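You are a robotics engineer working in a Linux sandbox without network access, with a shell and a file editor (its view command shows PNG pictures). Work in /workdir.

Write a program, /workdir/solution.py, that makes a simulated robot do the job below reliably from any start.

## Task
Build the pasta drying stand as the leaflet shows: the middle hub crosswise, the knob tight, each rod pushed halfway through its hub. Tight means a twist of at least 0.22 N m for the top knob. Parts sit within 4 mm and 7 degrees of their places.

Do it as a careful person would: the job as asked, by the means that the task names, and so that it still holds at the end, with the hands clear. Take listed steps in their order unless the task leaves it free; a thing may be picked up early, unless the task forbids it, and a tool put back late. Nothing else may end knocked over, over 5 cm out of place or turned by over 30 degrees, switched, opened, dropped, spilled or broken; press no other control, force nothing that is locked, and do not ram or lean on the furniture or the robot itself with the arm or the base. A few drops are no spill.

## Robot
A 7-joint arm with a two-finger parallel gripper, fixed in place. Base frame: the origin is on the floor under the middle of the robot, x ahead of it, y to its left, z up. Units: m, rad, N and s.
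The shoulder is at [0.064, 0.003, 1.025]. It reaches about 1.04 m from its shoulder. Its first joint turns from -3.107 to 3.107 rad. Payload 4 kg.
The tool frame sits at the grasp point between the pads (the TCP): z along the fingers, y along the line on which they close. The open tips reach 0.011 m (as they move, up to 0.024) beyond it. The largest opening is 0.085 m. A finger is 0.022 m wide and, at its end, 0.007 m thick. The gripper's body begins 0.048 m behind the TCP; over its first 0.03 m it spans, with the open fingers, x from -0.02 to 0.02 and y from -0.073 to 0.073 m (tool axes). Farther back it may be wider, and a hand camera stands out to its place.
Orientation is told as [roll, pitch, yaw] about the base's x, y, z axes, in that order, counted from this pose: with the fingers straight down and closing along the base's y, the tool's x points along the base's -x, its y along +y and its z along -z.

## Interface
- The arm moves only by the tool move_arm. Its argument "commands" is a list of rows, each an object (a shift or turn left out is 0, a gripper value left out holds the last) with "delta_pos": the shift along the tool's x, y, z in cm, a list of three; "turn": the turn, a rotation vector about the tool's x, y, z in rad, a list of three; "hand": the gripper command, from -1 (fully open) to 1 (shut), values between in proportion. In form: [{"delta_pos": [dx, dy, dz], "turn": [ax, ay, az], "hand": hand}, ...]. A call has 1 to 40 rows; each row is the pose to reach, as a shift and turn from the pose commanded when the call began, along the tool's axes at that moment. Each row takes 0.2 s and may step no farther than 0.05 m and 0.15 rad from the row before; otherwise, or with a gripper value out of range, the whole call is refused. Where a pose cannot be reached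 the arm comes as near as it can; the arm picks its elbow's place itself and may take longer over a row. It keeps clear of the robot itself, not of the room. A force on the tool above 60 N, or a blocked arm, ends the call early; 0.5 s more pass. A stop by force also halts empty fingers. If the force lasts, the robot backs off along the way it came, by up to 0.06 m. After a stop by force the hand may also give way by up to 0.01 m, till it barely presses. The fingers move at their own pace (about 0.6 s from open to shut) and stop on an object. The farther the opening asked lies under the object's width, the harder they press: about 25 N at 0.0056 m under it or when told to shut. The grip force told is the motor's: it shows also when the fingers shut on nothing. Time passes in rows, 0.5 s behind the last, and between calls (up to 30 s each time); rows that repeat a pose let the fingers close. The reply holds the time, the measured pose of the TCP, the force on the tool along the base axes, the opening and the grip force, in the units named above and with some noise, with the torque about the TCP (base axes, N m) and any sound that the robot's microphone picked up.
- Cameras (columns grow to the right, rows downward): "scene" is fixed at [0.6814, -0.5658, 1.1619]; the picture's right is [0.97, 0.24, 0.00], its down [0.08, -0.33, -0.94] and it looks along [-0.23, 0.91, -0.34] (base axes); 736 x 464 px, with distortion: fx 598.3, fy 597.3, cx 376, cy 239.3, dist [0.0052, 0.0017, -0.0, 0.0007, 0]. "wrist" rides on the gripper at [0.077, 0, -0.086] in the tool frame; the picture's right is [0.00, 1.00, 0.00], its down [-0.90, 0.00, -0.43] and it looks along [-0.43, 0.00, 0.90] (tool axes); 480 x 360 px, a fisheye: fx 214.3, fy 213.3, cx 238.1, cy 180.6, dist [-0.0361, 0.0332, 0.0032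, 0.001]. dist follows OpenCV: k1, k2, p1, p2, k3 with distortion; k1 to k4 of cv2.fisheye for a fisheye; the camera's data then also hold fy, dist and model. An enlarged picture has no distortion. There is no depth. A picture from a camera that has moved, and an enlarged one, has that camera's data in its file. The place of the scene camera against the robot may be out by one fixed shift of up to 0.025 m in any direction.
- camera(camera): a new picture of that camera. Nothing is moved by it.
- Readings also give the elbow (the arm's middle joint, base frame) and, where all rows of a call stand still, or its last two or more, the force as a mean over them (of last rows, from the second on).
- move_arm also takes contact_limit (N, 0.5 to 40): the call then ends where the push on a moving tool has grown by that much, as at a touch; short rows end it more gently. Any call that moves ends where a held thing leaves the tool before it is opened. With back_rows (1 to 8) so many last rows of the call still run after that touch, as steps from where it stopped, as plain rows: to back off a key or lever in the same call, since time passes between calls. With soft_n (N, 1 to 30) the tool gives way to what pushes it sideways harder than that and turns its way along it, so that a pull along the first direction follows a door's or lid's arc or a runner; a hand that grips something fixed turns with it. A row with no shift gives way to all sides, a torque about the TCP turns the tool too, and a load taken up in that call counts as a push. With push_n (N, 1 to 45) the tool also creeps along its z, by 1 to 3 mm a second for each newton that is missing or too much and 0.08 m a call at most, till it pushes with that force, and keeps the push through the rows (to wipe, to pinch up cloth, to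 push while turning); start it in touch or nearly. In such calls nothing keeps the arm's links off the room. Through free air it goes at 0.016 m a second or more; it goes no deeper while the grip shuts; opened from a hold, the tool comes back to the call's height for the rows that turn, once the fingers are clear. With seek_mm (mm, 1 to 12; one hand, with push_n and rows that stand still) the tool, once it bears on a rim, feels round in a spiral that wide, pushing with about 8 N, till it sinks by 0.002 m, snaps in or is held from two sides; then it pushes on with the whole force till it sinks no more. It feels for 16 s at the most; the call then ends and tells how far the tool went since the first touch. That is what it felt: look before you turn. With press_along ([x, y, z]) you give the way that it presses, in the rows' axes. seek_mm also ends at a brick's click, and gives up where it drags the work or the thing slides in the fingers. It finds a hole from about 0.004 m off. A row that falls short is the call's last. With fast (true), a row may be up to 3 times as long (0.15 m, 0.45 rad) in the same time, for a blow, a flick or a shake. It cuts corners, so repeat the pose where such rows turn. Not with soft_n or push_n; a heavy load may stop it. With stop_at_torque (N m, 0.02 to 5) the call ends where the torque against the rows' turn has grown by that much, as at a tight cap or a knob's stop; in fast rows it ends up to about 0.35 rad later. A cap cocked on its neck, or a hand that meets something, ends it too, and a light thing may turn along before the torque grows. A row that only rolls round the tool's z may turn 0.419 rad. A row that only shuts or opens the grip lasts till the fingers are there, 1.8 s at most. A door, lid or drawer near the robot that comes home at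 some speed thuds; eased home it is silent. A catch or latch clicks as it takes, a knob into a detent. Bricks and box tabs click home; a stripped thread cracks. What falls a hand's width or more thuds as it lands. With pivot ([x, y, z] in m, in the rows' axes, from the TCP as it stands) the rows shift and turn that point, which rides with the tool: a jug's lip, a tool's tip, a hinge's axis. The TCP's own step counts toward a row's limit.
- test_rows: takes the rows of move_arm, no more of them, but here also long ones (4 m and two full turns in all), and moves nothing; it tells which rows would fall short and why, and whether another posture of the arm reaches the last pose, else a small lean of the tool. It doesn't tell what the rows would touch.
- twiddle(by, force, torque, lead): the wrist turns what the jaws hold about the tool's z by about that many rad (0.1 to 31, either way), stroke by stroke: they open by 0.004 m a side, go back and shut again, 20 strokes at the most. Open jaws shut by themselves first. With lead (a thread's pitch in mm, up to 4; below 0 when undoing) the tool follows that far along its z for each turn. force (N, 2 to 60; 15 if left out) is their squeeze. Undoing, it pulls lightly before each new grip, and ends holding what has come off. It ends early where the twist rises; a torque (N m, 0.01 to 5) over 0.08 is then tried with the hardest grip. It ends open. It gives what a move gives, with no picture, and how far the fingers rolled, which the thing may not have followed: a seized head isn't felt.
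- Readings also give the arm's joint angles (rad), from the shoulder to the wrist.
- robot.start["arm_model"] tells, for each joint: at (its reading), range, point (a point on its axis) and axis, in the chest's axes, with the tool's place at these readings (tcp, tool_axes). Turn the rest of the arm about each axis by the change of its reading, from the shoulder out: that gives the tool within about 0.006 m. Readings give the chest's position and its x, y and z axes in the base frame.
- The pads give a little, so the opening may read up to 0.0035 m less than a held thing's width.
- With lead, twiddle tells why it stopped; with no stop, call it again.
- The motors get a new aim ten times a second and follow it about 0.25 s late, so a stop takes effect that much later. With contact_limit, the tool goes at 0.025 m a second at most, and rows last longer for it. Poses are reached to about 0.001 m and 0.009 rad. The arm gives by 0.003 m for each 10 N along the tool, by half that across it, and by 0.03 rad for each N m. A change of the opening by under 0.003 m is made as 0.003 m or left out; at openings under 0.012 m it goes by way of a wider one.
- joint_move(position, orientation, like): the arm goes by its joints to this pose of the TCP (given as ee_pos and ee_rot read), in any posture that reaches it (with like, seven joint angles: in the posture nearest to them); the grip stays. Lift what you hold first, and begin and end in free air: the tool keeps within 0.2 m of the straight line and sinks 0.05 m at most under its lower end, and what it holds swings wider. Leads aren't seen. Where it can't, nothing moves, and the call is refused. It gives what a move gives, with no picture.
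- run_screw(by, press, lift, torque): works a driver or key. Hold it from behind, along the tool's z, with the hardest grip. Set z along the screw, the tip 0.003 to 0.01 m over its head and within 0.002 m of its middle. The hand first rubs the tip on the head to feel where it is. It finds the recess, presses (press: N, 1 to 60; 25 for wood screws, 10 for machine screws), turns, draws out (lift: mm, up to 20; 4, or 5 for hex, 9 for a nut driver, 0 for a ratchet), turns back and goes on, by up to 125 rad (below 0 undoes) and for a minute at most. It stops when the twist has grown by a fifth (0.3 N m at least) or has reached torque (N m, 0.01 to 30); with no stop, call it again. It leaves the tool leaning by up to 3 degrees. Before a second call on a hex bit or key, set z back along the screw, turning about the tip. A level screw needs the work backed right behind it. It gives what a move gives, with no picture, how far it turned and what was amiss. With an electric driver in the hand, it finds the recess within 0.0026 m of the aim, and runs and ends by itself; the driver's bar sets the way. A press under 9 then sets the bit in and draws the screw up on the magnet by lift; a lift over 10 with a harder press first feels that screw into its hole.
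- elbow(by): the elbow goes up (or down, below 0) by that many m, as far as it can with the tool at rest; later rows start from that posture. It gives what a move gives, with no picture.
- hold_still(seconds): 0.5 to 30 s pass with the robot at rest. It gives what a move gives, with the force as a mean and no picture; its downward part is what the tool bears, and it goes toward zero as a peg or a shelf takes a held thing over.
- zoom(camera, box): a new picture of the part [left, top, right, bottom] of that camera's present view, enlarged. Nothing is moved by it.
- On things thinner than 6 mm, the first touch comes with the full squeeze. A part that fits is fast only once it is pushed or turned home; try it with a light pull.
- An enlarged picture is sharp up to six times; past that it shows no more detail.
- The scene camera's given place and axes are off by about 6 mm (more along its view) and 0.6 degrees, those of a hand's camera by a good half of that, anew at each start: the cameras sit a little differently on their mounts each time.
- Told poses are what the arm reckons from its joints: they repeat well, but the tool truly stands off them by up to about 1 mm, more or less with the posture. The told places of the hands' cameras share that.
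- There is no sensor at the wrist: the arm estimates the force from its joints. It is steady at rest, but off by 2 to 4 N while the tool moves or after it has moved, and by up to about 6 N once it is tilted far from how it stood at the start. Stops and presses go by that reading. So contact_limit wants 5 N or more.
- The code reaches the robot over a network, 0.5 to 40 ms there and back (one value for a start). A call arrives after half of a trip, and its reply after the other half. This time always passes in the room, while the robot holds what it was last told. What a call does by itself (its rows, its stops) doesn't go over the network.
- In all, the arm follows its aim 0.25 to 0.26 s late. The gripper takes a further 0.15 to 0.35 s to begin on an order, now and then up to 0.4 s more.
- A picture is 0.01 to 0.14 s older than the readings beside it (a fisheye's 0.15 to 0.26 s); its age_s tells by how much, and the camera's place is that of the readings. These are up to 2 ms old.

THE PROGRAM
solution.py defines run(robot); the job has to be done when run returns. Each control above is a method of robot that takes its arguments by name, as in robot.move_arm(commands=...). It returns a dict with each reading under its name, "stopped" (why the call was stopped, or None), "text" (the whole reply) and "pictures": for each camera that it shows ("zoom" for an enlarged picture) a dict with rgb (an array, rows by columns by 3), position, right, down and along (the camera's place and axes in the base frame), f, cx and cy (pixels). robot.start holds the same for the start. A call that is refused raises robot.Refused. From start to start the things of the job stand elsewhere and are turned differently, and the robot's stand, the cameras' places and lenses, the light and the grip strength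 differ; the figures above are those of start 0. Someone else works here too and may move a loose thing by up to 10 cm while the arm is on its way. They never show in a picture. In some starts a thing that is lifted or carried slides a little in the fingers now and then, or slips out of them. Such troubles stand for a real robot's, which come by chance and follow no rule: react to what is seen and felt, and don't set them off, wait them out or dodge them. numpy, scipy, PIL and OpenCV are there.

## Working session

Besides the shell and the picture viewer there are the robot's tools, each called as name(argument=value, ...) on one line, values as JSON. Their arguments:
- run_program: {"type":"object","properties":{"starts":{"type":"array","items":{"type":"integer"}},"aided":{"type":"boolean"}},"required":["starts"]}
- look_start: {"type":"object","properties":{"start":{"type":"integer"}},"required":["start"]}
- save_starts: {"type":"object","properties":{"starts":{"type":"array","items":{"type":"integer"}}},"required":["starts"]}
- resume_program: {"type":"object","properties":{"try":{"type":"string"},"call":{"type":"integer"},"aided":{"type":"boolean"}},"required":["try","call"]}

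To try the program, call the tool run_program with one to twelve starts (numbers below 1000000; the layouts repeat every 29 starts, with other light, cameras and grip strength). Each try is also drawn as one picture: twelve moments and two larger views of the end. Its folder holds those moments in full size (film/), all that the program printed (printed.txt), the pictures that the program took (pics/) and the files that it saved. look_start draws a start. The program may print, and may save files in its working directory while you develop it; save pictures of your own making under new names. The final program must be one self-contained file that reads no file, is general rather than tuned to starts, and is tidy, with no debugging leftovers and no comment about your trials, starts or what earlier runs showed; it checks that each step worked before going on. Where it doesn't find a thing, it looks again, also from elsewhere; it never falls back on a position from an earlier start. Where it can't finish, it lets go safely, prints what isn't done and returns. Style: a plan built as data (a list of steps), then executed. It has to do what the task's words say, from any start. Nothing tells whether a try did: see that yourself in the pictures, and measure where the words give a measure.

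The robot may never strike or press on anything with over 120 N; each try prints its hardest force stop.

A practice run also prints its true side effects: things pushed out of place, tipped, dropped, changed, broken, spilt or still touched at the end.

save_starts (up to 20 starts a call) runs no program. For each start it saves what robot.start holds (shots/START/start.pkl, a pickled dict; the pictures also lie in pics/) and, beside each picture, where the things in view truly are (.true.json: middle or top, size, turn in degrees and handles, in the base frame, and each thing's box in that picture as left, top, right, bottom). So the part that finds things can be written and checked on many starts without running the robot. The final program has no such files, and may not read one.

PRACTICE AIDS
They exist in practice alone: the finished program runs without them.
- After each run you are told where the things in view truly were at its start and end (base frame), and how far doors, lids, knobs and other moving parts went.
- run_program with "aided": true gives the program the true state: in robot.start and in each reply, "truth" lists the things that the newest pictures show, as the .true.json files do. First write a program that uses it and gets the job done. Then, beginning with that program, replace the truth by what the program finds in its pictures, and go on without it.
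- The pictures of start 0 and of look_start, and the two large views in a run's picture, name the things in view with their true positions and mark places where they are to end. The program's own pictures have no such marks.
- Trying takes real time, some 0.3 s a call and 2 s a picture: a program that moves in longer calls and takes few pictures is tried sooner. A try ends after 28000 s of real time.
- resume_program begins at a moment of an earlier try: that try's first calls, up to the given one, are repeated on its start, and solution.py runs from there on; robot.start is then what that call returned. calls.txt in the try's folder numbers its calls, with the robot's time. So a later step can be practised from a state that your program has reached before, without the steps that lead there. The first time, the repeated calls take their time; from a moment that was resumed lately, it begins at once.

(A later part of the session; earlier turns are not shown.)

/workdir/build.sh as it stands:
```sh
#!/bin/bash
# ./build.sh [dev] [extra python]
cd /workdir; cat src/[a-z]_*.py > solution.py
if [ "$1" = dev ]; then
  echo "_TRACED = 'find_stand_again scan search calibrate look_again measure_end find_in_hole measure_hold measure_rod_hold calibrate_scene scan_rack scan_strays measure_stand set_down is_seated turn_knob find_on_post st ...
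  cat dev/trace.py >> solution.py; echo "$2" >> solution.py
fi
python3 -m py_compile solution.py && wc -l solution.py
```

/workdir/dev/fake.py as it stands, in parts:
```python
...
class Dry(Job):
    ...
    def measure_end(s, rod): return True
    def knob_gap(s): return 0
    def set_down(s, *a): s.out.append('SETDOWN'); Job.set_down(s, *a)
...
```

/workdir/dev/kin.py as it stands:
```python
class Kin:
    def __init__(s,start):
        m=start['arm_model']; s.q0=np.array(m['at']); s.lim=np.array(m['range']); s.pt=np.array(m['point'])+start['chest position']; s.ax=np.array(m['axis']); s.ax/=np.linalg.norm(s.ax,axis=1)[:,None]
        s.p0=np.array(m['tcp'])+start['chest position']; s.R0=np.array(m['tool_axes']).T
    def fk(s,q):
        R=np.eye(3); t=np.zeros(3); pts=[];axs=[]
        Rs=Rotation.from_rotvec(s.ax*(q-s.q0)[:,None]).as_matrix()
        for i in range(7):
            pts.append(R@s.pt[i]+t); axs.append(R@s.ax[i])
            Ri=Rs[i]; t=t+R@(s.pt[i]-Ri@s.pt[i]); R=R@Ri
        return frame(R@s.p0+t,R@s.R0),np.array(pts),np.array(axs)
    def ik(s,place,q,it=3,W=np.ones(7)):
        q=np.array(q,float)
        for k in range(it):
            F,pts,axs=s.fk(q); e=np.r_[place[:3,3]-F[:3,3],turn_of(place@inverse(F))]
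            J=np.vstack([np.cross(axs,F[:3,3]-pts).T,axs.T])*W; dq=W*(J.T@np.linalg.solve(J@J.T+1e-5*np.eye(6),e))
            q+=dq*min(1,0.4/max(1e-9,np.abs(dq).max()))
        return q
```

```bash
cd /workdir && cat src/j_job.py
```

```text
# ---------------------------------------------------------------- the job

STACK = ["collar", "hub", "collar", "hub", "collar", "hub", "knob"]
KNOB_LEVEL = len(STACK) - 1
HOLES = [(f"{which} rod of the {name} hub", level, side)
         for name, level in (("lowest", 1), ("middle", 3), ("top", 5))
         for which, side in (("first", 1), ("second", -1))]
KNOB_TORQUE, KNOB_LEAD = 0.35, 1.25
ROD_PLAY = 0.0012
ROD_RISES = (0, 0.0015, -0.0015, 0.003, -0.003)
ROLLS = (0, 0.18, -0.18, 0.35, -0.35)
STROKE_MANNER = dict(leans=(0.44, 0.6, 0.28, 0.1), depths=(0.008,), rolls=ROLLS,
                     offsets=(-0.11, -0.12, -0.09, -0.07, -0.05, -0.03, -0.01, 0.01))
ASIDE = [(0, 0), (0, 0), (1, 0), (-1, 0), (0, 1), (0, -1)]
TRIES = 12


def seat_height(level):
    heights = [SIZE[kind][2] for kind in STACK[:level + 1]]
    return SOCKET_TOP + sum(heights) - heights[-1] / 2


class Job(Hand):
    """The steps of the plan, each with its check. Every step can be begun anew after a Trouble."""

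    def __init__(self, robot):
        super().__init__(robot)
        self.is_tight = False
        self.begun = {}                     # the levels and holes that a part has been brought to

    # ---- getting ready

    def survey(self):
        room = self.room
        if not room.tops:
            self.find_stand()
        self.search(COUNT)
        self.calibrate_scene()
        room.rack = [rod.place.copy() for rod in room.loose if rod.kind == "rod"]
        room.fixtures[1:] = [Thing("rails", place) for place in room.rack]
        if room.rack:
            self.face_foot(min(room.rack, key=lambda slot: norm(slot[:3, 3] - room.foot.position)))

    def face_foot(self, slot):
        """Picks the post's face for the lowest hub, so that its rods do not hang over the rack."""
        foot = self.room.foot
        yaw = heading_of(foot.place[:3, 0])
        wanted = heading_of(slot[:3, 2]) + QUARTER
        foot.place = frame(foot.position, (yaw + round((wanted - yaw) / QUARTER) * QUARTER) * Z)

    def is_surveyed(self):
        return self.room.missing(STACK[0]) < COUNT[STACK[0]]

    # ---- collars and hubs

    def seats(self, level, grasp):
        """The ways to bring a part onto the post: a pose to look from, the entry, and the end."""
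        arm, room, kind = self.arm, self.room, STACK[level]
        half = SIZE[kind][2] / 2
        if kind == "knob":
            yaws, end = np.arange(12) * np.pi / 6, STUD_TOP - 0.007 + half
        else:
            yaws = QUARTER * (np.arange(4) if kind == "collar" else np.array([0, 2]) + level // 2)
            end = max(seat_height(level) + 0.001, POST_TOP - 0.012 - half)
        for yaw in yaws:
            place = room.foot.place @ frame(end * Z, yaw * Z)
            if (place @ inverse(grasp.hold))[2, 2] > -0.5:
                return
            last = arm.pose_of(place @ inverse(grasp.hold))
            entry = shifted(last, (STUD_TOP + 0.005 + half - end) * Z)
            poses = [shifted(entry, 0.003 * Z - 0.06 * toward(entry[3])), entry, last]
            if abs(last[4]) < 0.3 and -0.2 < last[5] < 1:
                yield Way(room.strain(poses, grasp), place, poses)

    def put_on_post(self, level):
        """Leads a part over the top of the post; the hand still holds it then."""
        arm, room, kind = self.arm, self.room, STACK[level]
        ways = partial(self.seats, level)
        rim, depth = (STUD_TOP, 0.005) if kind == "knob" else (POST_TOP, 0.008)
        for aside in ASIDE:
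            self.fetch(kind, ways)
            self.go(self.best_way(ways).poses[0])
            self.measure_hold()
            self.measure_stand()
            way = self.best_way(ways)
            if not way:
                continue
            self.begun[level] = way.place
            self.go(way.poses[1])
            bottom = placed(room.hold, -SIZE[kind][2] / 2 * Z)
            mouth = placed(room.foot.place, [*np.multiply(aside, 0.0015), rim])
            if self.feel(mouth + 0.004 * Z - placed(arm.place, bottom)):
                arm.aim(bottom, mouth + 0.004 * Z)
                self.feel(-(0.004 + depth) * Z, step=0.002)
                if placed(arm.place, bottom)[2] < mouth[2] - depth + 0.002:
                    self.feel((way.poses[2][2] - arm.pose[2]) * Z, limit=8, step=0.005)
                    return
            arm.shift((way.poses[1][2] - arm.pose[2]) * Z)
        raise Trouble("the part does not go onto the post")

    def add_to_stack(self, level, away):
        """Leaves a part on the post, unless one was lost just there: that is looked for first."""
        room, kind = self.room, STACK[level]
        if not (level in self.begun and room.missing(kind)):
            self.put_on_post(level)
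            self.release(away)
        place = self.begun.pop(level)
        room.stack.append(Thing(kind, frame(room.foot.position + seat_height(level) * Z,
                                            place[:3, :3])))

    def find_on_post(self, part):
        """Looks whether a part hangs above its seat; it then counts as loose again."""
        room = self.room
        room_above = room.foot.position[2] + STUD_TOP + 0.02 - part.position[2]
        guesses = [part.moved(height * Z) for height in np.arange(0.006, room_above, 0.006)]
        view = self.camera.close_up([guesses[0].position, guesses[-1].position], 0.04)
        found, score = best_fit(guesses, view, [0.002, 0.002, 0.005, 0.1, 0.1, 0.2],
                                room.in_sight())
        if score > 0.7:
            room.loose.append(found)

    def thread(self, level):
        room = self.room
        if len(room.stack) > level and not self.is_seated(level):
            self.find_on_post(room.stack.pop())
        if len(room.stack) == level:
            self.add_to_stack(level, HOVER)

    def is_seated(self, level):
        room, part = self.room, self.room.stack[level]
        for _ in itertools.islice(self.sights(part.position, 0.2, 0.6, room.in_sight()), 3):
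            found = part.moved()
            score = fit(found, self.camera.close_up(part.position, 0.045),
                        [0.0015, 0.0015, 0.003, 0.01, 0.01, 0.05], room.in_sight(part))
            if score > 0.6 and norm(found.position - part.position) < 0.003:
                return True
        return False

    # ---- the knob

    def knob_approach(self):
        """Poses that lead the fingers down round the knob, as upright as the reach lets them."""
        arm = self.arm
        point = self.room.stack[KNOB_LEVEL].position + 0.014 * Z
        poses = [np.r_[point, arm.azimuth(point), 0, lean] for lean in np.arange(0, 0.2, 0.005)]
        last = next((pose for pose in poses if arm.ease(pose)[0] > 0.03), poses[-1])
        return [last + np.r_[rise * Z, 0, 0, lean] for rise, lean in ((0.045, 0.22), (0, 0))]

    def turn_knob(self):
        """Turns the knob on by some turns, if the fingers find it; notes whether it resists."""
        arm, (above, around) = self.arm, self.knob_approach()
        if norm(arm.pose[:3] - around[:3]) > 0.015:
            arm.open_to(SIZE["knob"][0] + SLACK)
            self.go(above)
        arm.follow([around], 0.01)
        arm.aim(0 * Z, around[:3])
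        arm.open_to(0)
        if arm.width < SIZE["knob"][0] - 0.005:
            self.room.stack.pop()
            arm.open_to(SIZE["knob"][0] + SLACK)
            arm.follow([above])
            raise Trouble("the knob is not on the post")
        arm.read(self.robot.twiddle(by=31, force=15, torque=KNOB_TORQUE, lead=KNOB_LEAD))
        self.is_tight = "torque" in (arm.stopped or "")
        arm.unwind()

    def screw_knob(self):
        if len(self.room.stack) == KNOB_LEVEL:
            self.add_to_stack(KNOB_LEVEL, 0)
        for _ in range(6):
            self.turn_knob()
            if self.is_tight:
                break
        self.arm.follow(self.knob_approach()[:1])
        self.overlook(self.arm.azimuth(self.arm.pose))

    def is_knob_tight(self):
        if self.is_tight and not self.is_seated(KNOB_LEVEL):
            raise StandMoved
        return self.is_tight

    # ---- rods

    def hole(self, level, side):
        return placed(self.room.stack[level].place, side * HOLE_OFFSET * X)

    def entries(self, level, side, grasp):
        """The ways to bring a rod through a hole: a pose to look from, the entry, and the end."""
        arm, room = self.arm, self.room
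        hole, hub = self.hole(level, side), room.stack[level]
        for sign, roll in itertools.product((1, -1), ROLLS):
            ahead = sign * hub.place[:3, 1]
            place = rod_frame(hole - SIZE["rod"][2] / 2 * ahead, ahead) @ frame(turn=roll * Z)
            pose = arm.pose_of(place @ inverse(grasp.hold))
            poses = [shifted(pose, depth * ahead + rise * Z)
                     for depth, rise in ((-0.046, 0.075), (-0.036, 0), (0.018, 0))]
            shows_hub = 0.2 < pose[5] < 0.8 and norm(hole - pose[:3]) < 0.145
            if shows_hub and room.clearance(poses, grasp.width, room.obstacles(grasp.part, hub),
                                            ("rod", grasp.hold)).min() > 0.002:
                yield Way(2 * abs(roll) + room.strain(poses, grasp), place, poses)

    def measure_hub(self, level):
        """The hub of a level as it is seen from here, or None."""
        hub = self.room.stack[level]
        found, score = best_fit([hub.moved(turn=yaw * Z) for yaw in np.arange(-2, 3) * 0.05],
                                self.camera.close_up(hub.corners, 0.01),
                                [0.003, 0.003, 0, 0, 0, 0.05], self.room.in_sight(hub))
        return found if score > 0.5 else None

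    def is_hub_still(self, level):
        hub = self.room.stack[level]
        if self.camera.shows(hub.corners).sum() < 4:
            return True
        found = self.measure_hub(level)
        return bool(found) and norm(found.position - hub.position) < 0.003

    def push_rod(self, level, shift):
        """Pushes the held rod along; takes the push back if the rod sticks or the stand gives."""
        before = self.arm.pose[:3]
        has_slid = self.feel(shift, step=0.004) and self.is_hub_still(level)
        if not has_slid:
            self.feel(before - self.arm.pose[:3], limit=10)
        return has_slid

    def has_entered(self, level, side, ahead):
        """Whether the held rod goes in under the hub's red top, as far as that is to be seen."""
        room, hole = self.room, self.hole(level, side)
        view = self.camera.close_up(hole, 0.04)
        before = hole + SIZE["rod"][0] / 2 * Z - 0.025 * ahead
        top = hole + SIZE["hub"][2] / 2 * Z - 0.015 * ahead + grid(0.002, 0.002)
        top = top[view.shows(top + 0.001 * Z, room.in_sight(room.held, room.stack[level]))]
        red = sample(view.tints["red"], view.pixels(np.vstack([before, top]))[None])[0]
        return len(top) < 3 or np.median(red[1:]) > red[0] + 0.35

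    def rod_in_hole(self, level, side, offset):
        """A rod with its middle at an offset from a hole; it droops if that is outside the hub."""
        ahead, width = self.room.stack[level].place[:3, 1], SIZE["hub"][1]
        along = offset @ ahead
        inside = np.clip((SIZE["rod"][2] + width) / 2 - abs(along), 0.01, width)
        droop = ROD_PLAY / inside * np.sign(along) * (abs(along) > width / 2)
        borne = np.sign(along) * (width - inside) / 2
        return Thing("rod", rod_frame(self.hole(level, side), ahead) @ frame(borne * Z, droop * Y)
                     @ frame((along - borne) * Z))

    def leave_rod(self, level, side):
        offset = self.release().position - self.hole(level, side)
        self.room.rods[level, side] = self.rod_in_hole(level, side, offset)

    def bring_rod(self, level, side):
        """Brings a rod before its hole, measuring the hub and the hold; gives the way in."""
        ways = partial(self.entries, level, side)
        self.fetch("rod", ways)
        self.go(self.best_way(ways).poses[0])
        hub, found = self.room.stack[level], self.measure_hub(level)
        if not found:
            raise StandMoved
        hub.place = found.place
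        for _ in range(2):
            self.measure_rod_hold(hub)
            way = self.best_way(ways)
            if not way:
                raise Trouble("the rod has slid too far in the fingers")
            self.go(way.poses[1])
        return way

    def start_rod(self, level, side):
        """Leads a rod's tip into its hole, and lets it rest there."""
        arm, room = self.arm, self.room
        for rise in ROD_RISES:
            way = self.bring_rod(level, side)
            tip, ahead = placed(room.hold, ROD_ENDS[1] * Z), way.place[:3, 2]
            arm.aim(tip, self.hole(level, side) - 0.024 * ahead + rise * Z)
            self.begun[level, side] = way.place
            if (self.push_rod(level, 0.014 * ahead) and self.push_rod(level, 0.012 * ahead)
                    and self.has_entered(level, side, ahead)):
                self.push_rod(level, 0.016 * ahead)
                return self.leave_rod(level, side)
            arm.follow([way.poses[1]], 0.005)
        self.set_down()
        raise Trouble("the rod does not go into its hole")

    def find_in_hole(self, level, side):
        """Looks whether a rod that has got lost is in a hole, and how far."""
        room, hole = self.room, self.hole(level, side)
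        for _ in itertools.islice(self.sights(hole, 0.36, 0.2, room.in_sight()), 2):
            guesses = [self.rod_in_hole(level, side, along * room.stack[level].place[:3, 1])
                       for along in np.arange(-0.155, 0.16, 0.01)]
            view = self.camera.close_up([guesses[0].position, guesses[-1].position], 0.1)
            rod, score = best_fit(guesses, view, [0.001, 0.001, 0.005, 0.02, 0.02, 0],
                                  room.in_sight(), axes=guesses[0].place[:3, :3])
            if score > 0.7:
                room.rods[level, side] = rod
                return

    def strokes(self, level, side, grasp):
        """The ways to level a rod and push it toward its middle; the longer ones cost less."""
        hole, place = self.hole(level, side), tool_frame(grasp.pose) @ grasp.hold
        ahead = self.room.stack[level].place[:3, 1]
        ahead = ahead * np.sign(ahead @ place[:3, 2])
        along = (place[:3, 3] - hole) @ ahead
        first = self.arm.pose_of(rod_frame(hole + along * ahead, ahead) @ inverse(grasp.hold))
        for share in (1, 0.8, 0.65, 0.5, 0.35):
            last = shifted(first, -share * along * ahead)
            strain = self.room.strain([first, (first + last) / 2, last, backed(last, HOVER)], grasp)
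            yield Way((share < 1) + 3 * (1 - share) + strain, place, [first, last])

    def stroke(self, level, side):
        """Grips a rod anew and pushes it on, as far toward its middle as the hand can."""
        arm, room = self.arm, self.room
        ways = partial(self.strokes, level, side)
        if not self.grip(lambda: [rod for hole, rod in room.rods.items() if hole == (level, side)],
                         STROKE_MANNER, ways):
            raise Trouble("the rod cannot be gripped")
        way = self.best_way(ways)
        if way:
            arm.follow([way.poses[0]])
            for pose in along_path(way.poses, 0.045)[1:]:
                if not self.push_rod(level, pose[:3] - arm.pose[:3]):
                    break
        self.leave_rod(level, side)

    def off_centre(self, level, side):
        rod = self.room.rods[level, side]
        return abs((rod.position - self.hole(level, side)) @ rod.axis)

    def fit_rod(self, level, side, slack):
        room = self.room
        if (level, side) not in room.rods and (level, side) in self.begun and room.missing("rod"):
            self.find_in_hole(level, side)
        if (level, side) not in room.rods:
            self.start_rod(level, side)
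        for _ in range(4):
            if self.off_centre(level, side) > slack:
                self.stroke(level, side)

    def is_centred(self, level, side, slack):
        """Looks at an end of the rod; a rod that is not to be seen counts as lost."""
        rod = self.room.rods[level, side]
        ends = sorted(rod.points_along(ROD_ENDS), key=lambda end: norm(end - self.arm.pose[:3]))
        tours = [itertools.islice(self.sights(end, 0.2, 0.35, [rod]), 2) for end in ends]
        is_near = norm(ends[0] - self.arm.pose[:3]) < 0.1
        for _ in itertools.chain([None] * int(is_near), *tours):
            if self.measure_end(rod):
                return self.off_centre(level, side) <= slack
        self.room.forget(rod)
        return False

    # ---- the end

    def withdraw(self):
        if self.room.held:
            self.set_down()
        if self.room.tops:
            self.overlook(self.arm.azimuth(self.room.foot.position))
        self.arm.open_to(0.085)

    def is_clear(self):
        return self.room.clearance(self.arm.pose, self.arm.width, self.room.obstacles())[0] > 0.03

    def carry_out(self, step):
        """Does a step till its check passes; tells whether it did."""
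        has_moved, self.arm.barred = False, []
        for attempt in range(TRIES):
            try:
                if attempt % 3 == 2 and self.room.held:
                    self.set_down()
                if has_moved:
                    self.find_stand_again()
                    has_moved = False
                step.action(self, *step.arguments)
                if step.check(self, *step.arguments):
                    return True
            except (Trouble, self.robot.Refused) as trouble:
                print(f"{step.what}: {trouble}")
                has_moved |= isinstance(trouble, StandMoved)
        return False


Step = namedtuple("Step", "what action check arguments")
PLAN = [
    Step("find the foot and the parts", Job.survey, Job.is_surveyed, ()),
    Step("put the first collar on the post", Job.thread, Job.is_seated, (0,)),
    Step("put the lowest hub on the post", Job.thread, Job.is_seated, (1,)),
    Step("put the second collar on the post", Job.thread, Job.is_seated, (2,)),
    Step("put the middle hub on the post, crosswise", Job.thread, Job.is_seated, (3,)),
    Step("put the third collar on the post", Job.thread, Job.is_seated, (4,)),
    Step("put the top hub on the post", Job.thread, Job.is_seated, (5,)),
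    Step("screw the knob on, tight", Job.screw_knob, Job.is_knob_tight, ()),
    *[Step(f"push the {name} halfway through", Job.fit_rod, Job.is_centred, (level, side, 0.002))
      for name, level, side in HOLES],
    *[Step(f"see that the {name} has stayed put", Job.fit_rod, Job.is_centred, (level, side, 0.003))
      for name, level, side in HOLES],
    Step("draw the hand clear", Job.withdraw, Job.is_clear, ()),
]


def run(robot):
    job = Job(robot)
    for number, step in enumerate(PLAN):
        if not job.carry_out(step):
            job.carry_out(PLAN[-1])
            print("Not done: " + "; ".join(left.what for left in PLAN[number:-1] or PLAN[-1:]))
            return
    print("The stand is built.")
```

```bash
cd /workdir && cp -r src tmp/src_before39 && cp solution.py tmp/solution_run38.py && sed -i 's/    def knob_gap(s): return 0/    def knob_gap(s): return 0\n    def has_entered(s, *a): return True/' dev/fake.py && ./build.sh && timeout 550 python3 dev/fake.py 6 20; cat dev/trace.py
```

```text
2030 solution.py
6 True 1700 25s q3 0.74 lim 0.10 short 0 el 7 0.4:1/60 -0.6:7/92 -0.5:9/106 0.4:0/26 0.4:0/77 0.5:10/72 0.5:3/26 -0.4:2/23 -0.1:0/95 0.4:1/80 -0.4:8/30 -0.4:0/33 -0.2:1/95 
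20 True 1694 22s q3 0.77 lim 0.24 short 0 el 16 -0.5:4/63 0.4:3/63 0.4:2/63 0.6:10/61 -0.4:4/102 0.4:2/26 0.4:3/23 -0.0:0/88 0.4:3/26 -0.4:6/57 0.4:5/35 -0.4:1/33 -0.5:3/36 0.1:0/88 


# ---- dev tracing
import pickle as _pickle, time as _time, traceback as _tb, sys as _sys
np.set_printoptions(precision=1, suppress=True, linewidth=200)
_L = open('log.txt', 'w'); _Q = open('q.txt', 'w'); _S = dict(t=0, n=0, depth=0, truth=None, job=None, views=[], t0=_time.time(), quiet=0)
_NAMES = {'marble foot': 'foot', 'collar': 'collar', 'hub': 'hub', 'top knob': 'knob', 'drying rod': 'rod'}
def _log(*a): print('%6.1f #%d %s' % (_S['t'], _S['n'], ' ' * _S['depth']), *a, file=_L, flush=True)
def _err(thing):
    T = [t for t in _S['truth'] or [] if _NAMES.get(t['name']) == thing.kind]
    if not T: return ''
    c = lambda t: np.array(t['centre']) - (0.138 * Z if thing.kind == 'foot' else 0)
    t = min(T, key=lambda t: norm(c(t) - thing.position))
    extra = ''
    if thing.kind == 'rod' and 'foot_top_z' in t:
        lo, hi = t['foot_top_z']; ends = sorted(thing.position[2] + s * 0.14 * thing.axis[2] for s in (-1, 1))
        extra = ' ends %s' % (np.array([ends[0] - lo - 0.005, ends[1] - hi + 0.005]) * 1000)
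    return 'err %s tilt %s' % ((thing.position - c(t)) * 1000, t['tilt']) + extra
class _Robot:
    def __init__(s, r): s.r, s.start, s.Refused = r, r.start, r.Refused
    def __getattr__(s, name):
        def call(**kw):
            _S['n'] += 1; r = getattr(s.r, name)(**kw); _S['t'] = r.get('t', _S['t'])
            if r.get('truth'): _S['truth'] = r['truth']
            if r.get('stopped') or r.get('heard') or name == 'twiddle':
                _log('!!', name, (r.get('stopped') or '').replace('the force on the tool changed by as much as was asked', 'CONTACT').split(';')[0], r.get('heard'), r.get('ee_pos'), r.get('grip_width'), r.get('fingers rolled', ''), r.get('joint angles') if name == 'twiddle' else '')
            if name in ('move_arm', 'joint_move', 'elbow', 'twiddle'):
                print(_S['n'], name, len(kw.get('commands', ())), r.get('ee_pos'), r.get('joint angles'), r.get('contact_force'), r.get('grip_width'), [l for l in r['text'].split('\n') if 'out of reach' in l], file=_Q, flush=True)
            if name in ('camera', 'zoom'): _S['pic'] = list(r['pictures'].values())[0]
            return r
        return call
def _wrap(cls, name, show=lambda a: ''):
    f = getattr(cls, name)
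    def g(self, *a, **k):
        _log(name, show(a)); _S['depth'] += 1
        try: return f(self, *a, **k)
        except Trouble as e:
            if not getattr(e, 'seen', 0): _log('TROUBLE', e); e.seen = 1
            raise
        finally: _S['depth'] -= 1
    setattr(cls, name, g)
_P = lambda p: '%s %s' % (np.round(p[:3] * 1000).astype(int), np.round(np.degrees(p[3:])).astype(int))
_wrap(Scout, 'go', lambda a: _P(a[0]))
_wrap(Job, 'carry_out', lambda a: '===== %s (real %d)' % (a[0].what, _time.time() - _S['t0']))
_wrap(Hand, 'close_on', lambda a: '%s %s w %.3f cost %.2f' % (a[0].part.kind, _P(a[0].pose), a[0].width, a[0].cost))
for _n in _TRACED: _wrap(next(c for c in (Scout, Hand, Job) if _n in c.__dict__), _n)
def _keep(f):
    def g(self, *a):
        v = f(self, *a); p = dict(_S['pic']); p['png'] = cv2.imencode('.jpg', p.pop('rgb'), [1, 96])[1].tobytes(); v.number = len(_S['views']); _S['view'] = v
        _S['views'].append(dict(name=self.name, pic=p, place=v.tool.copy(), mount=v.mount.copy(), width=v.width, truth=_S['truth'], n=_S['n'], fits=[]))
        return v
    return g
Camera.wide, Camera.close_up = _keep(Camera.wide), _keep(Camera.close_up)
def _note(what, thing, first, view, score, others):
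    view = np.atleast_1d(view)[-1]
    _log('%s v%d %s %.2f' % (what, view.number, thing.kind, score), thing.position * 1000, 'moved', (thing.position - first[:3, 3]) * 1000,
         np.degrees(turn_of(thing.place @ inverse(first))), _err(thing))
    _S['views'][view.number]['fits'].append(dict(kind=thing.kind, place=thing.place.copy(), first=first, score=score, mount=view.mount.copy(), others=[(o.kind, o.place.copy()) for o in others]))
_fit, _best_fit, _identify = fit, best_fit, identify
def fit(thing, views, spread, others=(), *a, **k):
    first = thing.place.copy(); score = _fit(thing, views, spread, others, *a, **k)
    _S.setdefault('fits', []).append((thing.position.copy(), score))
    if not _S['quiet']: _note('fit', thing, first, views, score, others)
    return score
def best_fit(guesses, views, spread, others=(), **k):
    view = views
    first = guesses[len(guesses) // 2].place.copy() if guesses else None
    _S['quiet'] += 1; thing, score = _best_fit(guesses, view, spread, others, **k); _S['quiet'] -= 1
    if thing and not _S['quiet']: _note('best/%d' % len(guesses), thing, first, view, score, others)
    return thing, score
def identify(view, kinds, position, heights, others):
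    _S['quiet'] += 1; thing, score = _identify(view, kinds, position, heights, others); _S['quiet'] -= 1
    if thing: _note('identify', thing, frame(position), view, score, others)
    return thing, score
_mh = Hand.measure_hold
def _mh2(self):
    self.room.in_sight(); first = self.arm.place @ self.room.hold; _S['quiet'] += 1; _S['fits'] = []
    try: _mh(self)
    finally: _S['quiet'] -= 1
    t = Thing(self.room.held.kind, self.arm.place @ self.room.hold)
    _note('hold', t, first, _S['view'], min(_S['fits'], key=lambda f: norm(f[0] - t.position))[1], self.room.in_sight(self.room.held))
Hand.measure_hold = _mh2
_run = run
def run(robot):
    try: _run(_Robot(robot))
    except Exception: _log(_tb.format_exc()); print(_tb.format_exc()[-600:])
    finally: _pickle.dump(_S['views'], open('views.pkl', 'wb')); _log('real', _time.time() - _S['t0'])
```

```bash
cd /workdir && cat src/i_hand.py src/h_scout.py
```

```text
# ---------------------------------------------------------------- handling parts

DEPTHS = (0.012, 0.016, 0.020, 0.024)
MANNERS = {"collar": dict(leans=(0.35, 0.5, 0.2), depths=DEPTHS),
           "hub": dict(leans=(0.35, 0.5, 0.2), depths=DEPTHS),
           "knob": dict(leans=(0, 0.15, 0.35), depths=(0.010, 0.014, 0.018)),
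           "rod": dict(leans=(0.44, 0.6, 0.28), depths=(0.012, 0.014), offsets=(0.02,))}
ANY_LEAN = (0, 0.18, -0.18, 0.35, -0.35, 0.5, -0.5, 0.6, 0.7, -0.7, 0.87, -0.87)
ANY_MANNER = dict.fromkeys(SIZE, dict(leans=ANY_LEAN, depths=(0.004, 0.008, *DEPTHS)))
ANY_MANNER["rod"] = dict(leans=(0, 0.18, 0.44), depths=(0.008, 0.012, 0.016, 0.019, 0.0205),
                         offsets=(0, 0.03, -0.03, 0.055, -0.055, 0.09, -0.09, 0.12, -0.12))
IN_GRIP = np.array([0.003, 0.0015, 0.003, 0.005, 0.08, 0.005])


class Hand(Scout):
    """Takes parts and lets them go. A function ways(grasp) tells where a part so held can go."""

    def __init__(self, robot):
        super().__init__(robot)
        self.chance = np.random.default_rng(0)

    def choose(self, parts, manner, ways):
        """The best grasp, of any of the parts, that leaves a way to go on; or None."""
        grasps = [grasp for part in parts for grasp in self.room.grasps(part, **manner)
                  if part not in self.room.loose or not self.room.is_covered(part)]
        best, least = None, np.inf
        for grasp in sorted(grasps, key=lambda grasp: grasp.cost):
            if grasp.cost < least:
                cost = grasp.cost + min((way.cost for way in ways(grasp)), default=np.inf)
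                if cost < least:
                    best, least = grasp, cost
        return best

    def open_ways(self, ways):
        """The ways that the held part can go, the best first."""
        arm, room = self.arm, self.room
        grasp = Grasp(0, room.held, arm.pose, room.hold, arm.width, arm.width + SLACK)
        return sorted((way for way in ways(grasp) if way.cost < np.inf),
                      key=lambda way: way.cost + arm.effort(way.poses[0]) / 2)

    def best_way(self, ways):
        return next(iter(self.open_ways(ways)), None)

    def feel(self, shift, limit=6, step=0.003):
        """Shifts the tool slowly; tells whether it met nothing."""
        free = self.arm.shift(shift, step, contact_limit=limit)
        self.mind_grip()
        return free

    def close_on(self, grasp):
        """Goes down from the hover onto a part and grips it."""
        arm, room = self.arm, self.room
        arm.follow([grasp.pose], 0.006, contact_limit=8)
        if norm(arm.pose[:3] - grasp.pose[:3]) < 0.003:
            arm.open_to(0)
            if -0.005 < arm.width - grasp.width < 0.003:
                miss = inverse(arm.place) @ tool_frame(grasp.pose)
                room.forget(grasp.part)
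                room.held = grasp.part
                room.hold = frame(miss[:3, 3] * (X + Z), turn_of(miss) * Y) @ grasp.hold
                return
            arm.open_to(grasp.opening)
        arm.follow([backed(arm.pose, HOVER)])
        if grasp.part in room.loose:
            room.forget(grasp.part)
        raise Trouble("the fingers did not close on the part")

    def grip(self, parts, manner, ways):
        """Grips one of the parts that parts() lists, after a look from just above it.

        Tells whether any of them can be gripped in this manner.
        """
        arm, seen = self.arm, None
        for _ in range(10):
            grasp = seen and self.choose([seen], manner, ways) or self.choose(parts(), manner, ways)
            if not grasp:
                return False
            hover = backed(grasp.pose, HOVER)
            is_near = grasp.part is seen and arm.effort(hover) < 0.06
            if abs(arm.width - grasp.opening) > 0.003:
                arm.open_to(grasp.opening)
            self.go(hover)
            if is_near:
                self.close_on(grasp)
                return True
            seen = grasp.part if self.look_again(grasp.part) else None
        raise Trouble("the part keeps moving")

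    def lift(self):
        """Lifts the held part: off the post, or straight up, or else back along the fingers."""
        arm, room = self.arm, self.room
        offset = placed(arm.place, room.hold[:3, 3]) - room.foot.position
        is_on_post = norm(offset[:2]) < 0.008
        goal = shifted(arm.pose, (STUD_TOP + 0.025 - offset[2] if is_on_post else 0.045) * Z)
        gaps = room.clearance([(arm.pose + goal) / 2, goal], arm.width, room.obstacles(), room.load)
        arm.follow([goal if is_on_post or gaps.min() > 0.005 else backed(arm.pose, HOVER)], 0.02)
        self.mind_grip()

    def measure_hold(self):
        """Measures how the part lies in the fingers."""
        arm, room = self.arm, self.room
        arm.rest()
        self.mind_grip()
        others, part, axes = room.in_sight(room.held), room.held, arm.place[:3, :3]
        view = self.camera.close_up(part.corners, 0.014)
        slid = [part.moved(shift, pitch * axes[:, 1]) for pitch in (0, -0.25, 0.25)
                for shift in grid(0.006, 0.006, axes.T[::2])]
        self.note_hold([(guess, fit(guess, view, IN_GRIP, others, axes)) for guess in slid])

    def measure_rod_hold(self, hub=None):
        """Measures how a rod lies in the fingers; a hub near its tip corrects the scene camera."""
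        arm, room = self.arm, self.room
        arm.rest()
        self.mind_grip()
        others, rod, axes = room.in_sight(room.held), room.held, arm.place[:3, :3]
        freedom = dict(spread=IN_GRIP * [1, 1, 1, 1, 0.4, 1], others=others, axes=axes)
        views, guesses = [self.camera.close_up(self.camera.rod_in_view(rod), 0.02)], [rod]
        if self.scene.is_calibrated:
            side = self.scene.close_up(np.vstack([rod.corners, (hub or rod).corners]), 0.025)
            if hub and fit(hub, side, STILL, room.in_sight(), reach=0.003,
                           mount_spread=[0.001] * 3 + [0] * 3) < 0.6:
                side.mount = self.scene.mount
            tipped = [rod.moved(depth * axes[:, 2], pitch * axes[:, 1])
                      for depth in np.arange(-1, 3) * 0.006 for pitch in np.arange(-8, 9) * 0.05]
            guesses += [guess for guess in distinct_rods(tipped, side, **freedom)
                        if looks_wooden(guess, side, others)][:3]
            if len(guesses) > 1:
                views.append(side)
        self.note_hold([best_fit(guess.slides(0.005, 5), views, **freedom) for guess in guesses])

    def note_hold(self, fits):
        """Takes the best of some fits for the held part; the farther it has slid, the worse."""
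        held = self.room.held
        merits = [score - 10 * norm(part.position - held.position)
                  - 0.2 * norm(turn_of(part.place @ inverse(held.place))) for part, score in fits]
        part, score = fits[np.argmax(merits)]
        if score < 0.55:
            raise Unclear
        self.room.hold = inverse(self.arm.place) @ part.place

    def release(self, away=HOVER):
        """Opens the fingers a little and draws them back; gives the part, where it was let go."""
        arm, room = self.arm, self.room
        part, room.held = room.held, None
        part.place = arm.place @ room.hold
        arm.open_to(arm.width + SLACK)
        arm.follow([backed(arm.pose, away)], 0.02)
        return part

    def resting_places(self, grasp):
        """The ways to put a part down: best a rod on the rack, and others upright on the board."""
        arm, room, kind, hold = self.arm, self.room, grasp.part.kind, grasp.hold
        places = [slot @ frame(turn=flip * np.pi * X)
                  for slot in room.rack for flip in (0, 1) if kind == "rod"]
        upright = hold[:3, 2] if abs(hold[1, 2]) < 0.7 else hold[:3, 0]
        leans = wrap(np.arctan2(upright[0], -upright[2]) + np.arange(4) * QUARTER)
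        leans, headings = leans[np.abs(leans) < 1.2], np.arange(-2, 3) * np.pi / 4
        for spot, lean, heading in itertools.product(room.free_spots(grasp.part), leans, headings):
            turn = (tool_frame([0, 0, 0, arm.azimuth(spot) + heading, 0, lean]) @ hold)[:3, :3]
            height = np.abs(turn[2]) @ SIZE[kind]
            if height < 0.1:
                places.append(frame(spot + height / 2 * Z, turn))
        others = room.in_sight(grasp.part)
        for place, drop in itertools.product(places, (0.001, 0.004, 0.012)):
            pose = shifted(arm.pose_of(place @ inverse(hold)), drop * Z)
            poses = [shifted(pose, 0.03 * Z), pose, backed(pose, HOVER)]
            fitness = {"rod": not room.is_astray(Thing(kind, place)),
                       "knob": place[2, 2]}.get(kind, abs(place[2, 2]))
            cost = 5 * (1 - fitness) + 200 * drop + room.strain(poses, grasp)
            if cost < np.inf and room.clearance(pose, 0, others, (kind, hold)) > 0.004:
                yield Way(cost, place, poses)

    def set_down(self, is_handy=bool):
        """Puts the held part down where is_handy(part) holds, or else at any of the best places."""
        kind = self.room.held.kind
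        measure = self.measure_rod_hold if kind == "rod" else self.measure_hold
        with contextlib.suppress(Unclear):
            measure()
        ways = self.open_ways(self.resting_places)
        if not ways:
            raise Trouble("there is no place to put the part")
        best = [way for way in ways if way.cost < ways[0].cost + 0.3]
        way = next((way for way in ways if is_handy(Thing(kind, way.place))),
                   best[self.chance.integers(len(best))])
        self.go(way.poses[0])
        self.feel(way.poses[1][:3] - self.arm.pose[:3])
        self.room.loose.append(self.release())

    def fetch(self, kind, ways):
        """Gets a part into the hand so that it has a way to go on, turning it over if need be."""
        room = self.room

        def parts():
            return [part for part in room.loose if part.kind == kind]

        def strays():
            return [part for part in parts() if room.is_astray(part)]

        manners = [(MANNERS[kind], ways), (ANY_MANNER[kind], self.resting_places)]
        for _ in range(4):
            if room.held and room.held.kind == kind and self.best_way(ways):
                return
            if room.held:
                self.set_down(lambda part: self.choose([part], MANNERS[kind], ways))
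            self.search([kind])
            if not any(self.grip(some, *manner) for some in (strays, parts) for manner in manners):
                break
            self.lift()
        for part in parts():
            room.forget(part)
        raise Trouble(f"no {kind} can be taken")


# ---------------------------------------------------------------- finding things

WORK_HEIGHT = 0.85
OVERHEAD = 0.125
LOOKING_DOWN = 0.44
DRIFT = 0.35
CALIBRATION = [(0.6, 0), (0, 0), (0.25, -2.1), (0.25, 0), (0.25, 2.1)]  # leans and wrist turns


class Scout:
    """Moves about and looks, to keep the things of the room where they truly are."""

    def __init__(self, robot):
        self.robot, self.arm = robot, Arm(robot)
        self.camera, self.scene = Camera(robot, self.arm), SceneCamera(robot, self.arm)
        self.room = Room(self.arm)

    def mind_grip(self):
        """Raises Trouble if the held part has left the hand, which then opens."""
        arm, room = self.arm, self.room
        has_left = "left the tool" in (arm.stopped or "")
        if arm.stopped:
            arm.rest()
        if room.held and (has_left or arm.width < SIZE[room.held.kind].min() - 0.005):
            arm.open_to(np.abs(room.hold[1, :3]) @ SIZE[room.held.kind] + SLACK)
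            room.held = None
            raise Trouble("the part slipped out of the fingers")

    def right_elbow(self):
        """Sets the elbow, which drifts aside as the tool moves, back on top.

        The tool swerves meanwhile; if that takes more room than there is, it is done higher up.
        """
        arm, room, here = self.arm, self.room, self.arm.pose
        if DRIFT < arm.drift < QUARTER and abs(arm.joints[1]) > 0.2:
            arm.read(self.robot.elbow(by=0.3))
        swerve = 0.01 + 0.04 * min(arm.drift, 1.5) ** 2
        if arm.drift > DRIFT and room.gaps(arm.pose)[0] > swerve:
            arm.swing(arm.pose)
        elif arm.drift > 3 * DRIFT:
            high = np.r_[here[:2], arm.shoulder[2] + OVERHEAD, here[3:]]
            gaps = room.gaps(along_path([here, high], 0.012))
            if gaps.min() > 0.005 and gaps[-1] > swerve and arm.ease(high)[0] > -0.2:
                arm.follow([high])
                arm.swing(high)
                arm.follow([here])

    def go(self, pose):
        arm = self.arm
        self.mind_grip()
        for goal in along_path([arm.pose, *self.room.route(pose)], 0.16, 1.2)[1:]:
            self.right_elbow()
            arrived = arm.follow([goal])
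            self.mind_grip()
            if not arrived or norm(arm.pose[:3] - goal[:3]) > 0.006:
                arm.barred.append(goal)
                raise Trouble("the hand did not get where it should")

    def sights(self, target, distance, slant, but=()):
        """Goes to one place after another that shows a target, at a slant from straight down."""
        arm, room, tried = self.arm, self.room, []
        poses = np.array([
            self.camera.pose_for(target, far * distance, heading, lean, slant + LOOKING_DOWN - lean)
            for far, heading, lean in itertools.product(
                (1, 1.3, 1.7), arm.pose[3] + np.arange(16) * np.pi / 8, (0.2, LOOKING_DOWN, 0.75))
            if -0.15 < slant + LOOKING_DOWN - lean < 0.62])
        eyes = (tool_frame(poses) @ self.camera.mount)[:, :3, 3]
        free = (arm.ease(poses) > 0.05) & (room.gaps(poses) > 0.02)
        costs = [arm.effort(pose) + 6 * norm(eye - target) for pose, eye in zip(poses, eyes)]
        for index in np.argsort(costs):
            if (free[index] and all(abs(wrap(poses[index, 3] - heading)) > 0.9 for heading in tried)
                    and not any(thing.hides(target[None], eyes[index], 0.01)[0]
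                                for thing in room.in_sight(room.held, *but))):
                tried.append(poses[index, 3])
                with contextlib.suppress(NoWay):
                    self.go(poses[index])
                    yield

    def overlook(self, azimuth):
        """Goes high up, from where the camera looks straight down on the work."""
        arm = self.arm
        pose = np.r_[arm.shoulder + 0.36 * toward(azimuth) + OVERHEAD * Z, azimuth, 0, LOOKING_DOWN]
        if self.room.tops:
            self.go(pose)
        else:
            arm.shift(max(pose[2] - arm.pose[2], 0) * Z)
        if not arm.swing(pose):
            arm.follow([pose])

    def spot_foot(self):
        """Looks round for the foot, first where the scene camera looks."""
        eye, along = self.scene.place[:3, 3], self.scene.place[:3, 2]
        azimuth = self.arm.azimuth(eye + along * (WORK_HEIGHT - eye[2]) / min(along[2], -0.1))
        for turn in (0, 0.6, -0.6, 1.2, -1.2, 1.8, -1.8):
            self.overlook(azimuth + turn)
            view = self.camera.wide()
            foot, score = best_fit(spot_feet(view), view, [0.01, 0.01, 0.02, 0, 0, 0], reach=0.01)
            if score > 0.45:
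                near = self.camera.close_up(foot.position + 0.1 * Z, 0.13)
                foot, score = best_fit(foot.spins(), near, [0.01, 0.01, 0.02, 0, 0, 0.1],
                                       reach=0.01)
            if score > 0.45:
                return foot, view
        raise Trouble("the foot is not to be seen")

    def calibrate(self):
        """Measures the foot, and with it the camera's place on the hand, from several sides."""
        arm, camera, foot = self.arm, self.camera, self.room.foot
        views = []
        for lean, turn in CALIBRATION:
            aimed = np.r_[foot.position + STUD_TOP * Z, arm.azimuth(foot.position), 0, lean]
            pose = arm.pose_of(tool_frame(aimed) @ frame(-0.06 * Z, turn * Z))
            if arm.ease(pose)[0] > 0:
                self.go(pose)
                views.append(camera.close_up(foot.position + 0.04 * Z, 0.13))
        if len(views) < 2:
            raise Trouble("the foot is out of reach")
        adjust = partial(fit, foot, views, [0.01, 0.01, 0.01, 0, 0, 0.1],
                         mount_spread=[0.004] * 3 + [0.007] * 3)
        adjust(reach=0.015)
        foot.place = best_fit(foot.spins(), views[0], [0.002, 0.002, 0.002, 0, 0, 0.1])[0].place
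        adjust(reach=0.008)
        score = adjust(reach=0.002)
        if score < 0.75:
            raise Trouble("the foot's outline does not fit")
        camera.mount = views[0].mount

    def calibrate_scene(self):
        """Measures the scene camera's place by the foot and the parts around it."""
        scene, room = self.scene, self.room
        view = scene.close_up(room.foot.corners, 0.05)
        for seen in likeliest([room.foot], view, grid(0.048, 0.003, view.place[:3, :2].T)):
            view.mount = inverse(view.tool) @ frame(room.foot.position - seen.position) @ view.place
        adjust = partial(fit, room.foot, view, STILL, room.in_sight(),
                         mount_spread=[0.015] * 3 + [0.01] * 3)
        adjust(reach=0.006)
        if adjust(reach=0.003, landmarks=room.loose + room.stack) > 0.65:
            scene.mount, scene.is_calibrated = view.mount, True

    def find_stand(self):
        """Finds the foot, the board that it stands on and the leaflet."""
        room = self.room
        room.foot, view = self.spot_foot()
        room.leaflet = spot_leaflet(view, room.foot)[0]
        self.calibrate()
        view.mount = self.camera.mount
        for _ in itertools.chain([None], self.sights(room.foot.position, 0.5, 0.2, [room.foot])):
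            view = view or self.camera.wide()
            leaflet, score = spot_leaflet(view, room.foot)
            room.leaflet = leaflet if score > 0.5 else None
            room.board, score = spot_board(view, room.foot, room.in_sight())
            if score > 0.5:
                room.tops = [room.board, Thing("table", room.board.place)]
                return
            view = None
        raise Trouble("the board is not to be seen")

    def scan(self, hints=()):
        """Adds the missing parts that are to be seen from here, or at hints, to the loose ones."""
        room, camera = self.room, self.camera
        view, level = camera.wide(), room.foot.position[2]
        for colour, kinds in (("red", ("hub", "knob")), ("pale", ("collar",))):
            alike = [thing for thing in room.in_sight()
                     if thing.solids[0].colour in (colour, "pale")
                     and (colour == "pale" or thing is not room.foot)]
            blobs = spot_blobs(view, colour, level + 0.022, alike)
            for spot in [*hints, *(spot for spot in blobs if room.board.distance(spot) < 0.2)][:10]:
                wanted = [kind for kind in kinds if room.missing(kind)]
                if wanted and room.is_vacant(spot):
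                    part, score = identify(camera.close_up(spot, 0.06), wanted, spot,
                                           room.rest_heights(spot), room.in_sight())
                    if score > 0.7 and room.is_vacant(part.position):
                        room.loose.append(part)
        if room.missing("rod"):
            self.scan_rack(view)
        if room.missing("rod") and room.rack:
            self.scan_strays(view)

    def scan_rack(self, view):
        room = self.room
        for rod in spot_rods(view, room.foot.position[2] + RACK_HEIGHT, room.in_sight()):
            if (room.missing("rod") and room.is_over_board(rod) and self.measure_rod(rod, 5) > 0.85
                    and room.may_lie(rod, 0.003) and not room.is_astray(rod)):
                room.loose.append(rod)

    def scan_strays(self, view):
        """Finds rods that lie anyhow: each is guessed from here, then measured from other sides."""
        room, camera, others = self.room, self.camera, self.room.in_sight()
        heights = room.foot.position[2] + np.array([0.012, 0.07, 0.13, 0.19])
        choose = partial(best_fit, spread=[0.02] * 3 + [0.15] * 3, others=others)
        stripes = [rod for height in heights[::2] for rod in spot_rods(view, height, others)[:4]]
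        suspects = []
        for stripe in stripes:
            near = camera.close_up(camera.rod_in_view(stripe), 0.06)
            rod = choose(lookalikes(stripe, view.eye, heights), near)[0]
            rod, score = choose(rod.slides(0.006, 12), near)
            if score > 0.7 and room.may_lie(rod, 0.015) and shows_end(rod, near, others):
                suspects.append((score, rod, [near]))
        for _, rod, views in sorted(suspects, key=lambda suspect: -suspect[0]):
            for _ in itertools.islice(self.sights(rod.position, 0.35, 0.4), 2):
                views.append(camera.close_up(camera.rod_in_view(rod), 0.03))
                rod, score = choose(rod.slides(0.006, 3), views, reach=0.008)
            if len(views) > 1 and score > 0.7 and room.may_lie(rod, 0.004):
                room.settle(rod)
                room.loose.append(rod)
                return

    def search(self, kinds):
        """Looks from one place after another, till all parts of these kinds are known."""
        arm, room = self.arm, self.room
        spots = [placed(room.board.place, [x, y, 0])
                 for y in (0, 0.2, -0.2) for x in (-0.25, 0, 0.25)]
        spots[:3] = sorted(spots[:3], key=lambda spot: norm(spot - arm.pose[:3]))
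        tours = [(self.sights(spot, 0.42, 0, room.in_sight()), ()) for spot in spots]
        over_disc = room.foot.position + (DISC_TOP + 0.022) * Z
        round_foot = (self.sights(over_disc, 0.3, 0.35, room.in_sight()),
                      over_disc + circle(0.055, count=8))
        for tour, hints in tours[:3] + [round_foot] * 3 + tours[3:] + tours[:3]:
            if not any(map(room.missing, kinds)):
                return
            for _ in itertools.islice(tour, 1):
                self.scan(hints)

    def measure_rod(self, rod, slides=0):
        """Fits a rod of known height to what the camera sees of it; gives the score."""
        view = self.camera.close_up(self.camera.rod_in_view(rod), 0.02 + 0.006 * slides)
        choose = partial(best_fit, views=view, spread=[0, 0.005, 0.01, 0.03, 0, 0],
                         others=self.room.in_sight(rod), axes=rod.place[:3, :3], reach=0.005)
        best = choose([rod.moved(aside * rod.place[:3, 1], yaw * Z)
                       for aside in (-0.006, 0, 0.006) for yaw in (-0.025, 0, 0.025)])[0]
        best, score = choose(best.slides(0.006, slides))
        rod.place = best.place
        return score

    def measure_end(self, rod):
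        """Slides a rod along itself till its nearest end in view fits; tells whether one does."""
        others = self.room.in_sight(rod)
        ends = [end for end in rod.points_along(ROD_ENDS)
                if self.camera.shows(end + np.outer([-0.015, 0, 0.015], rod.axis), others).all()]
        if not ends:
            return False
        view = self.camera.close_up(min(ends, key=lambda end: norm(end - self.arm.pose[:3])), 0.025)
        best, score = best_fit(rod.slides(0.004, 4), view, [0.0005, 0.003, 0.003, 0, 0, 0], others,
                               axes=rod.place[:3, :3], reach=0.003)
        if score > 0.7:
            rod.place = rod.moved(rod.axis * ((best.position - rod.position) @ rod.axis)).place
        return score > 0.7

    def look_again(self, part):
        """Measures a loose part anew; forgets it, and looks round, if it is no longer there."""
        room = self.room
        is_loose = part in room.loose
        if part.kind == "rod":
            found = self.measure_rod(part) > 0.7
            if found:
                self.measure_end(part)
        else:
            view = self.camera.close_up(part.position, 0.06)
            found = fit(part, view, [0.003, 0.003, 0.001, 0, 0, 0.1], room.in_sight(part)) > 0.78
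            if not found:
                other, score = identify(view, [part.kind], part.position,
                                        room.rest_heights(part.position), room.in_sight(part))
                found = score > 0.68
                part.place = other.place if found else part.place
        if not found:
            room.forget(part)
        if not found and is_loose:
            self.scan()
            self.search([part.kind])
        return found

    def measure_stand(self):
        """Corrects the stand's place by a look at the top of its post."""
        room = self.room
        foot, others = room.foot.moved(), room.in_sight(room.foot)
        view = self.camera.close_up(foot.position + POST_TOP * Z, 0.02)
        if fit(foot, view, [0.002, 0.002, 0, 0, 0, 0.05], others, reach=0.003) < 0.6:
            raise StandMoved
        room.move_stand(foot.place)

    def find_stand_again(self):
        """Looks from above for the foot; the highest hub, or else the post, tells its heading."""
        room, camera = self.room, self.camera
        mark = [room.foot, *(part for part in room.stack if part.kind == "hub")][-1]
        for _ in itertools.islice(self.sights(room.foot.position, 0.45, 0, room.in_sight()), 4):
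            view, others = camera.wide(), [room.held] if room.held else []
            foot, score = best_fit(likeliest([room.foot], view, grid(0.13, 0.005), others), view,
                                   [0.01, 0.01, 0, 0, 0, 0], others, reach=0.01)
            if score > 0.4:
                room.move_stand(foot.place)
                guesses = [mark.moved(turn=yaw * Z) for yaw in np.arange(-4, 5) * 0.17]
                found, score = best_fit(guesses, camera.close_up(mark.corners, 0.02),
                                        [0.003, 0.003, 0, 0, 0, 0.1], room.in_sight(mark))
                if score > 0.55:
                    return room.move_stand(found.place @ inverse(mark.place) @ room.foot.place)
```

```bash
cd /workdir && ./build.sh dev "TRIES=4"
```

```text
2119 solution.py
```

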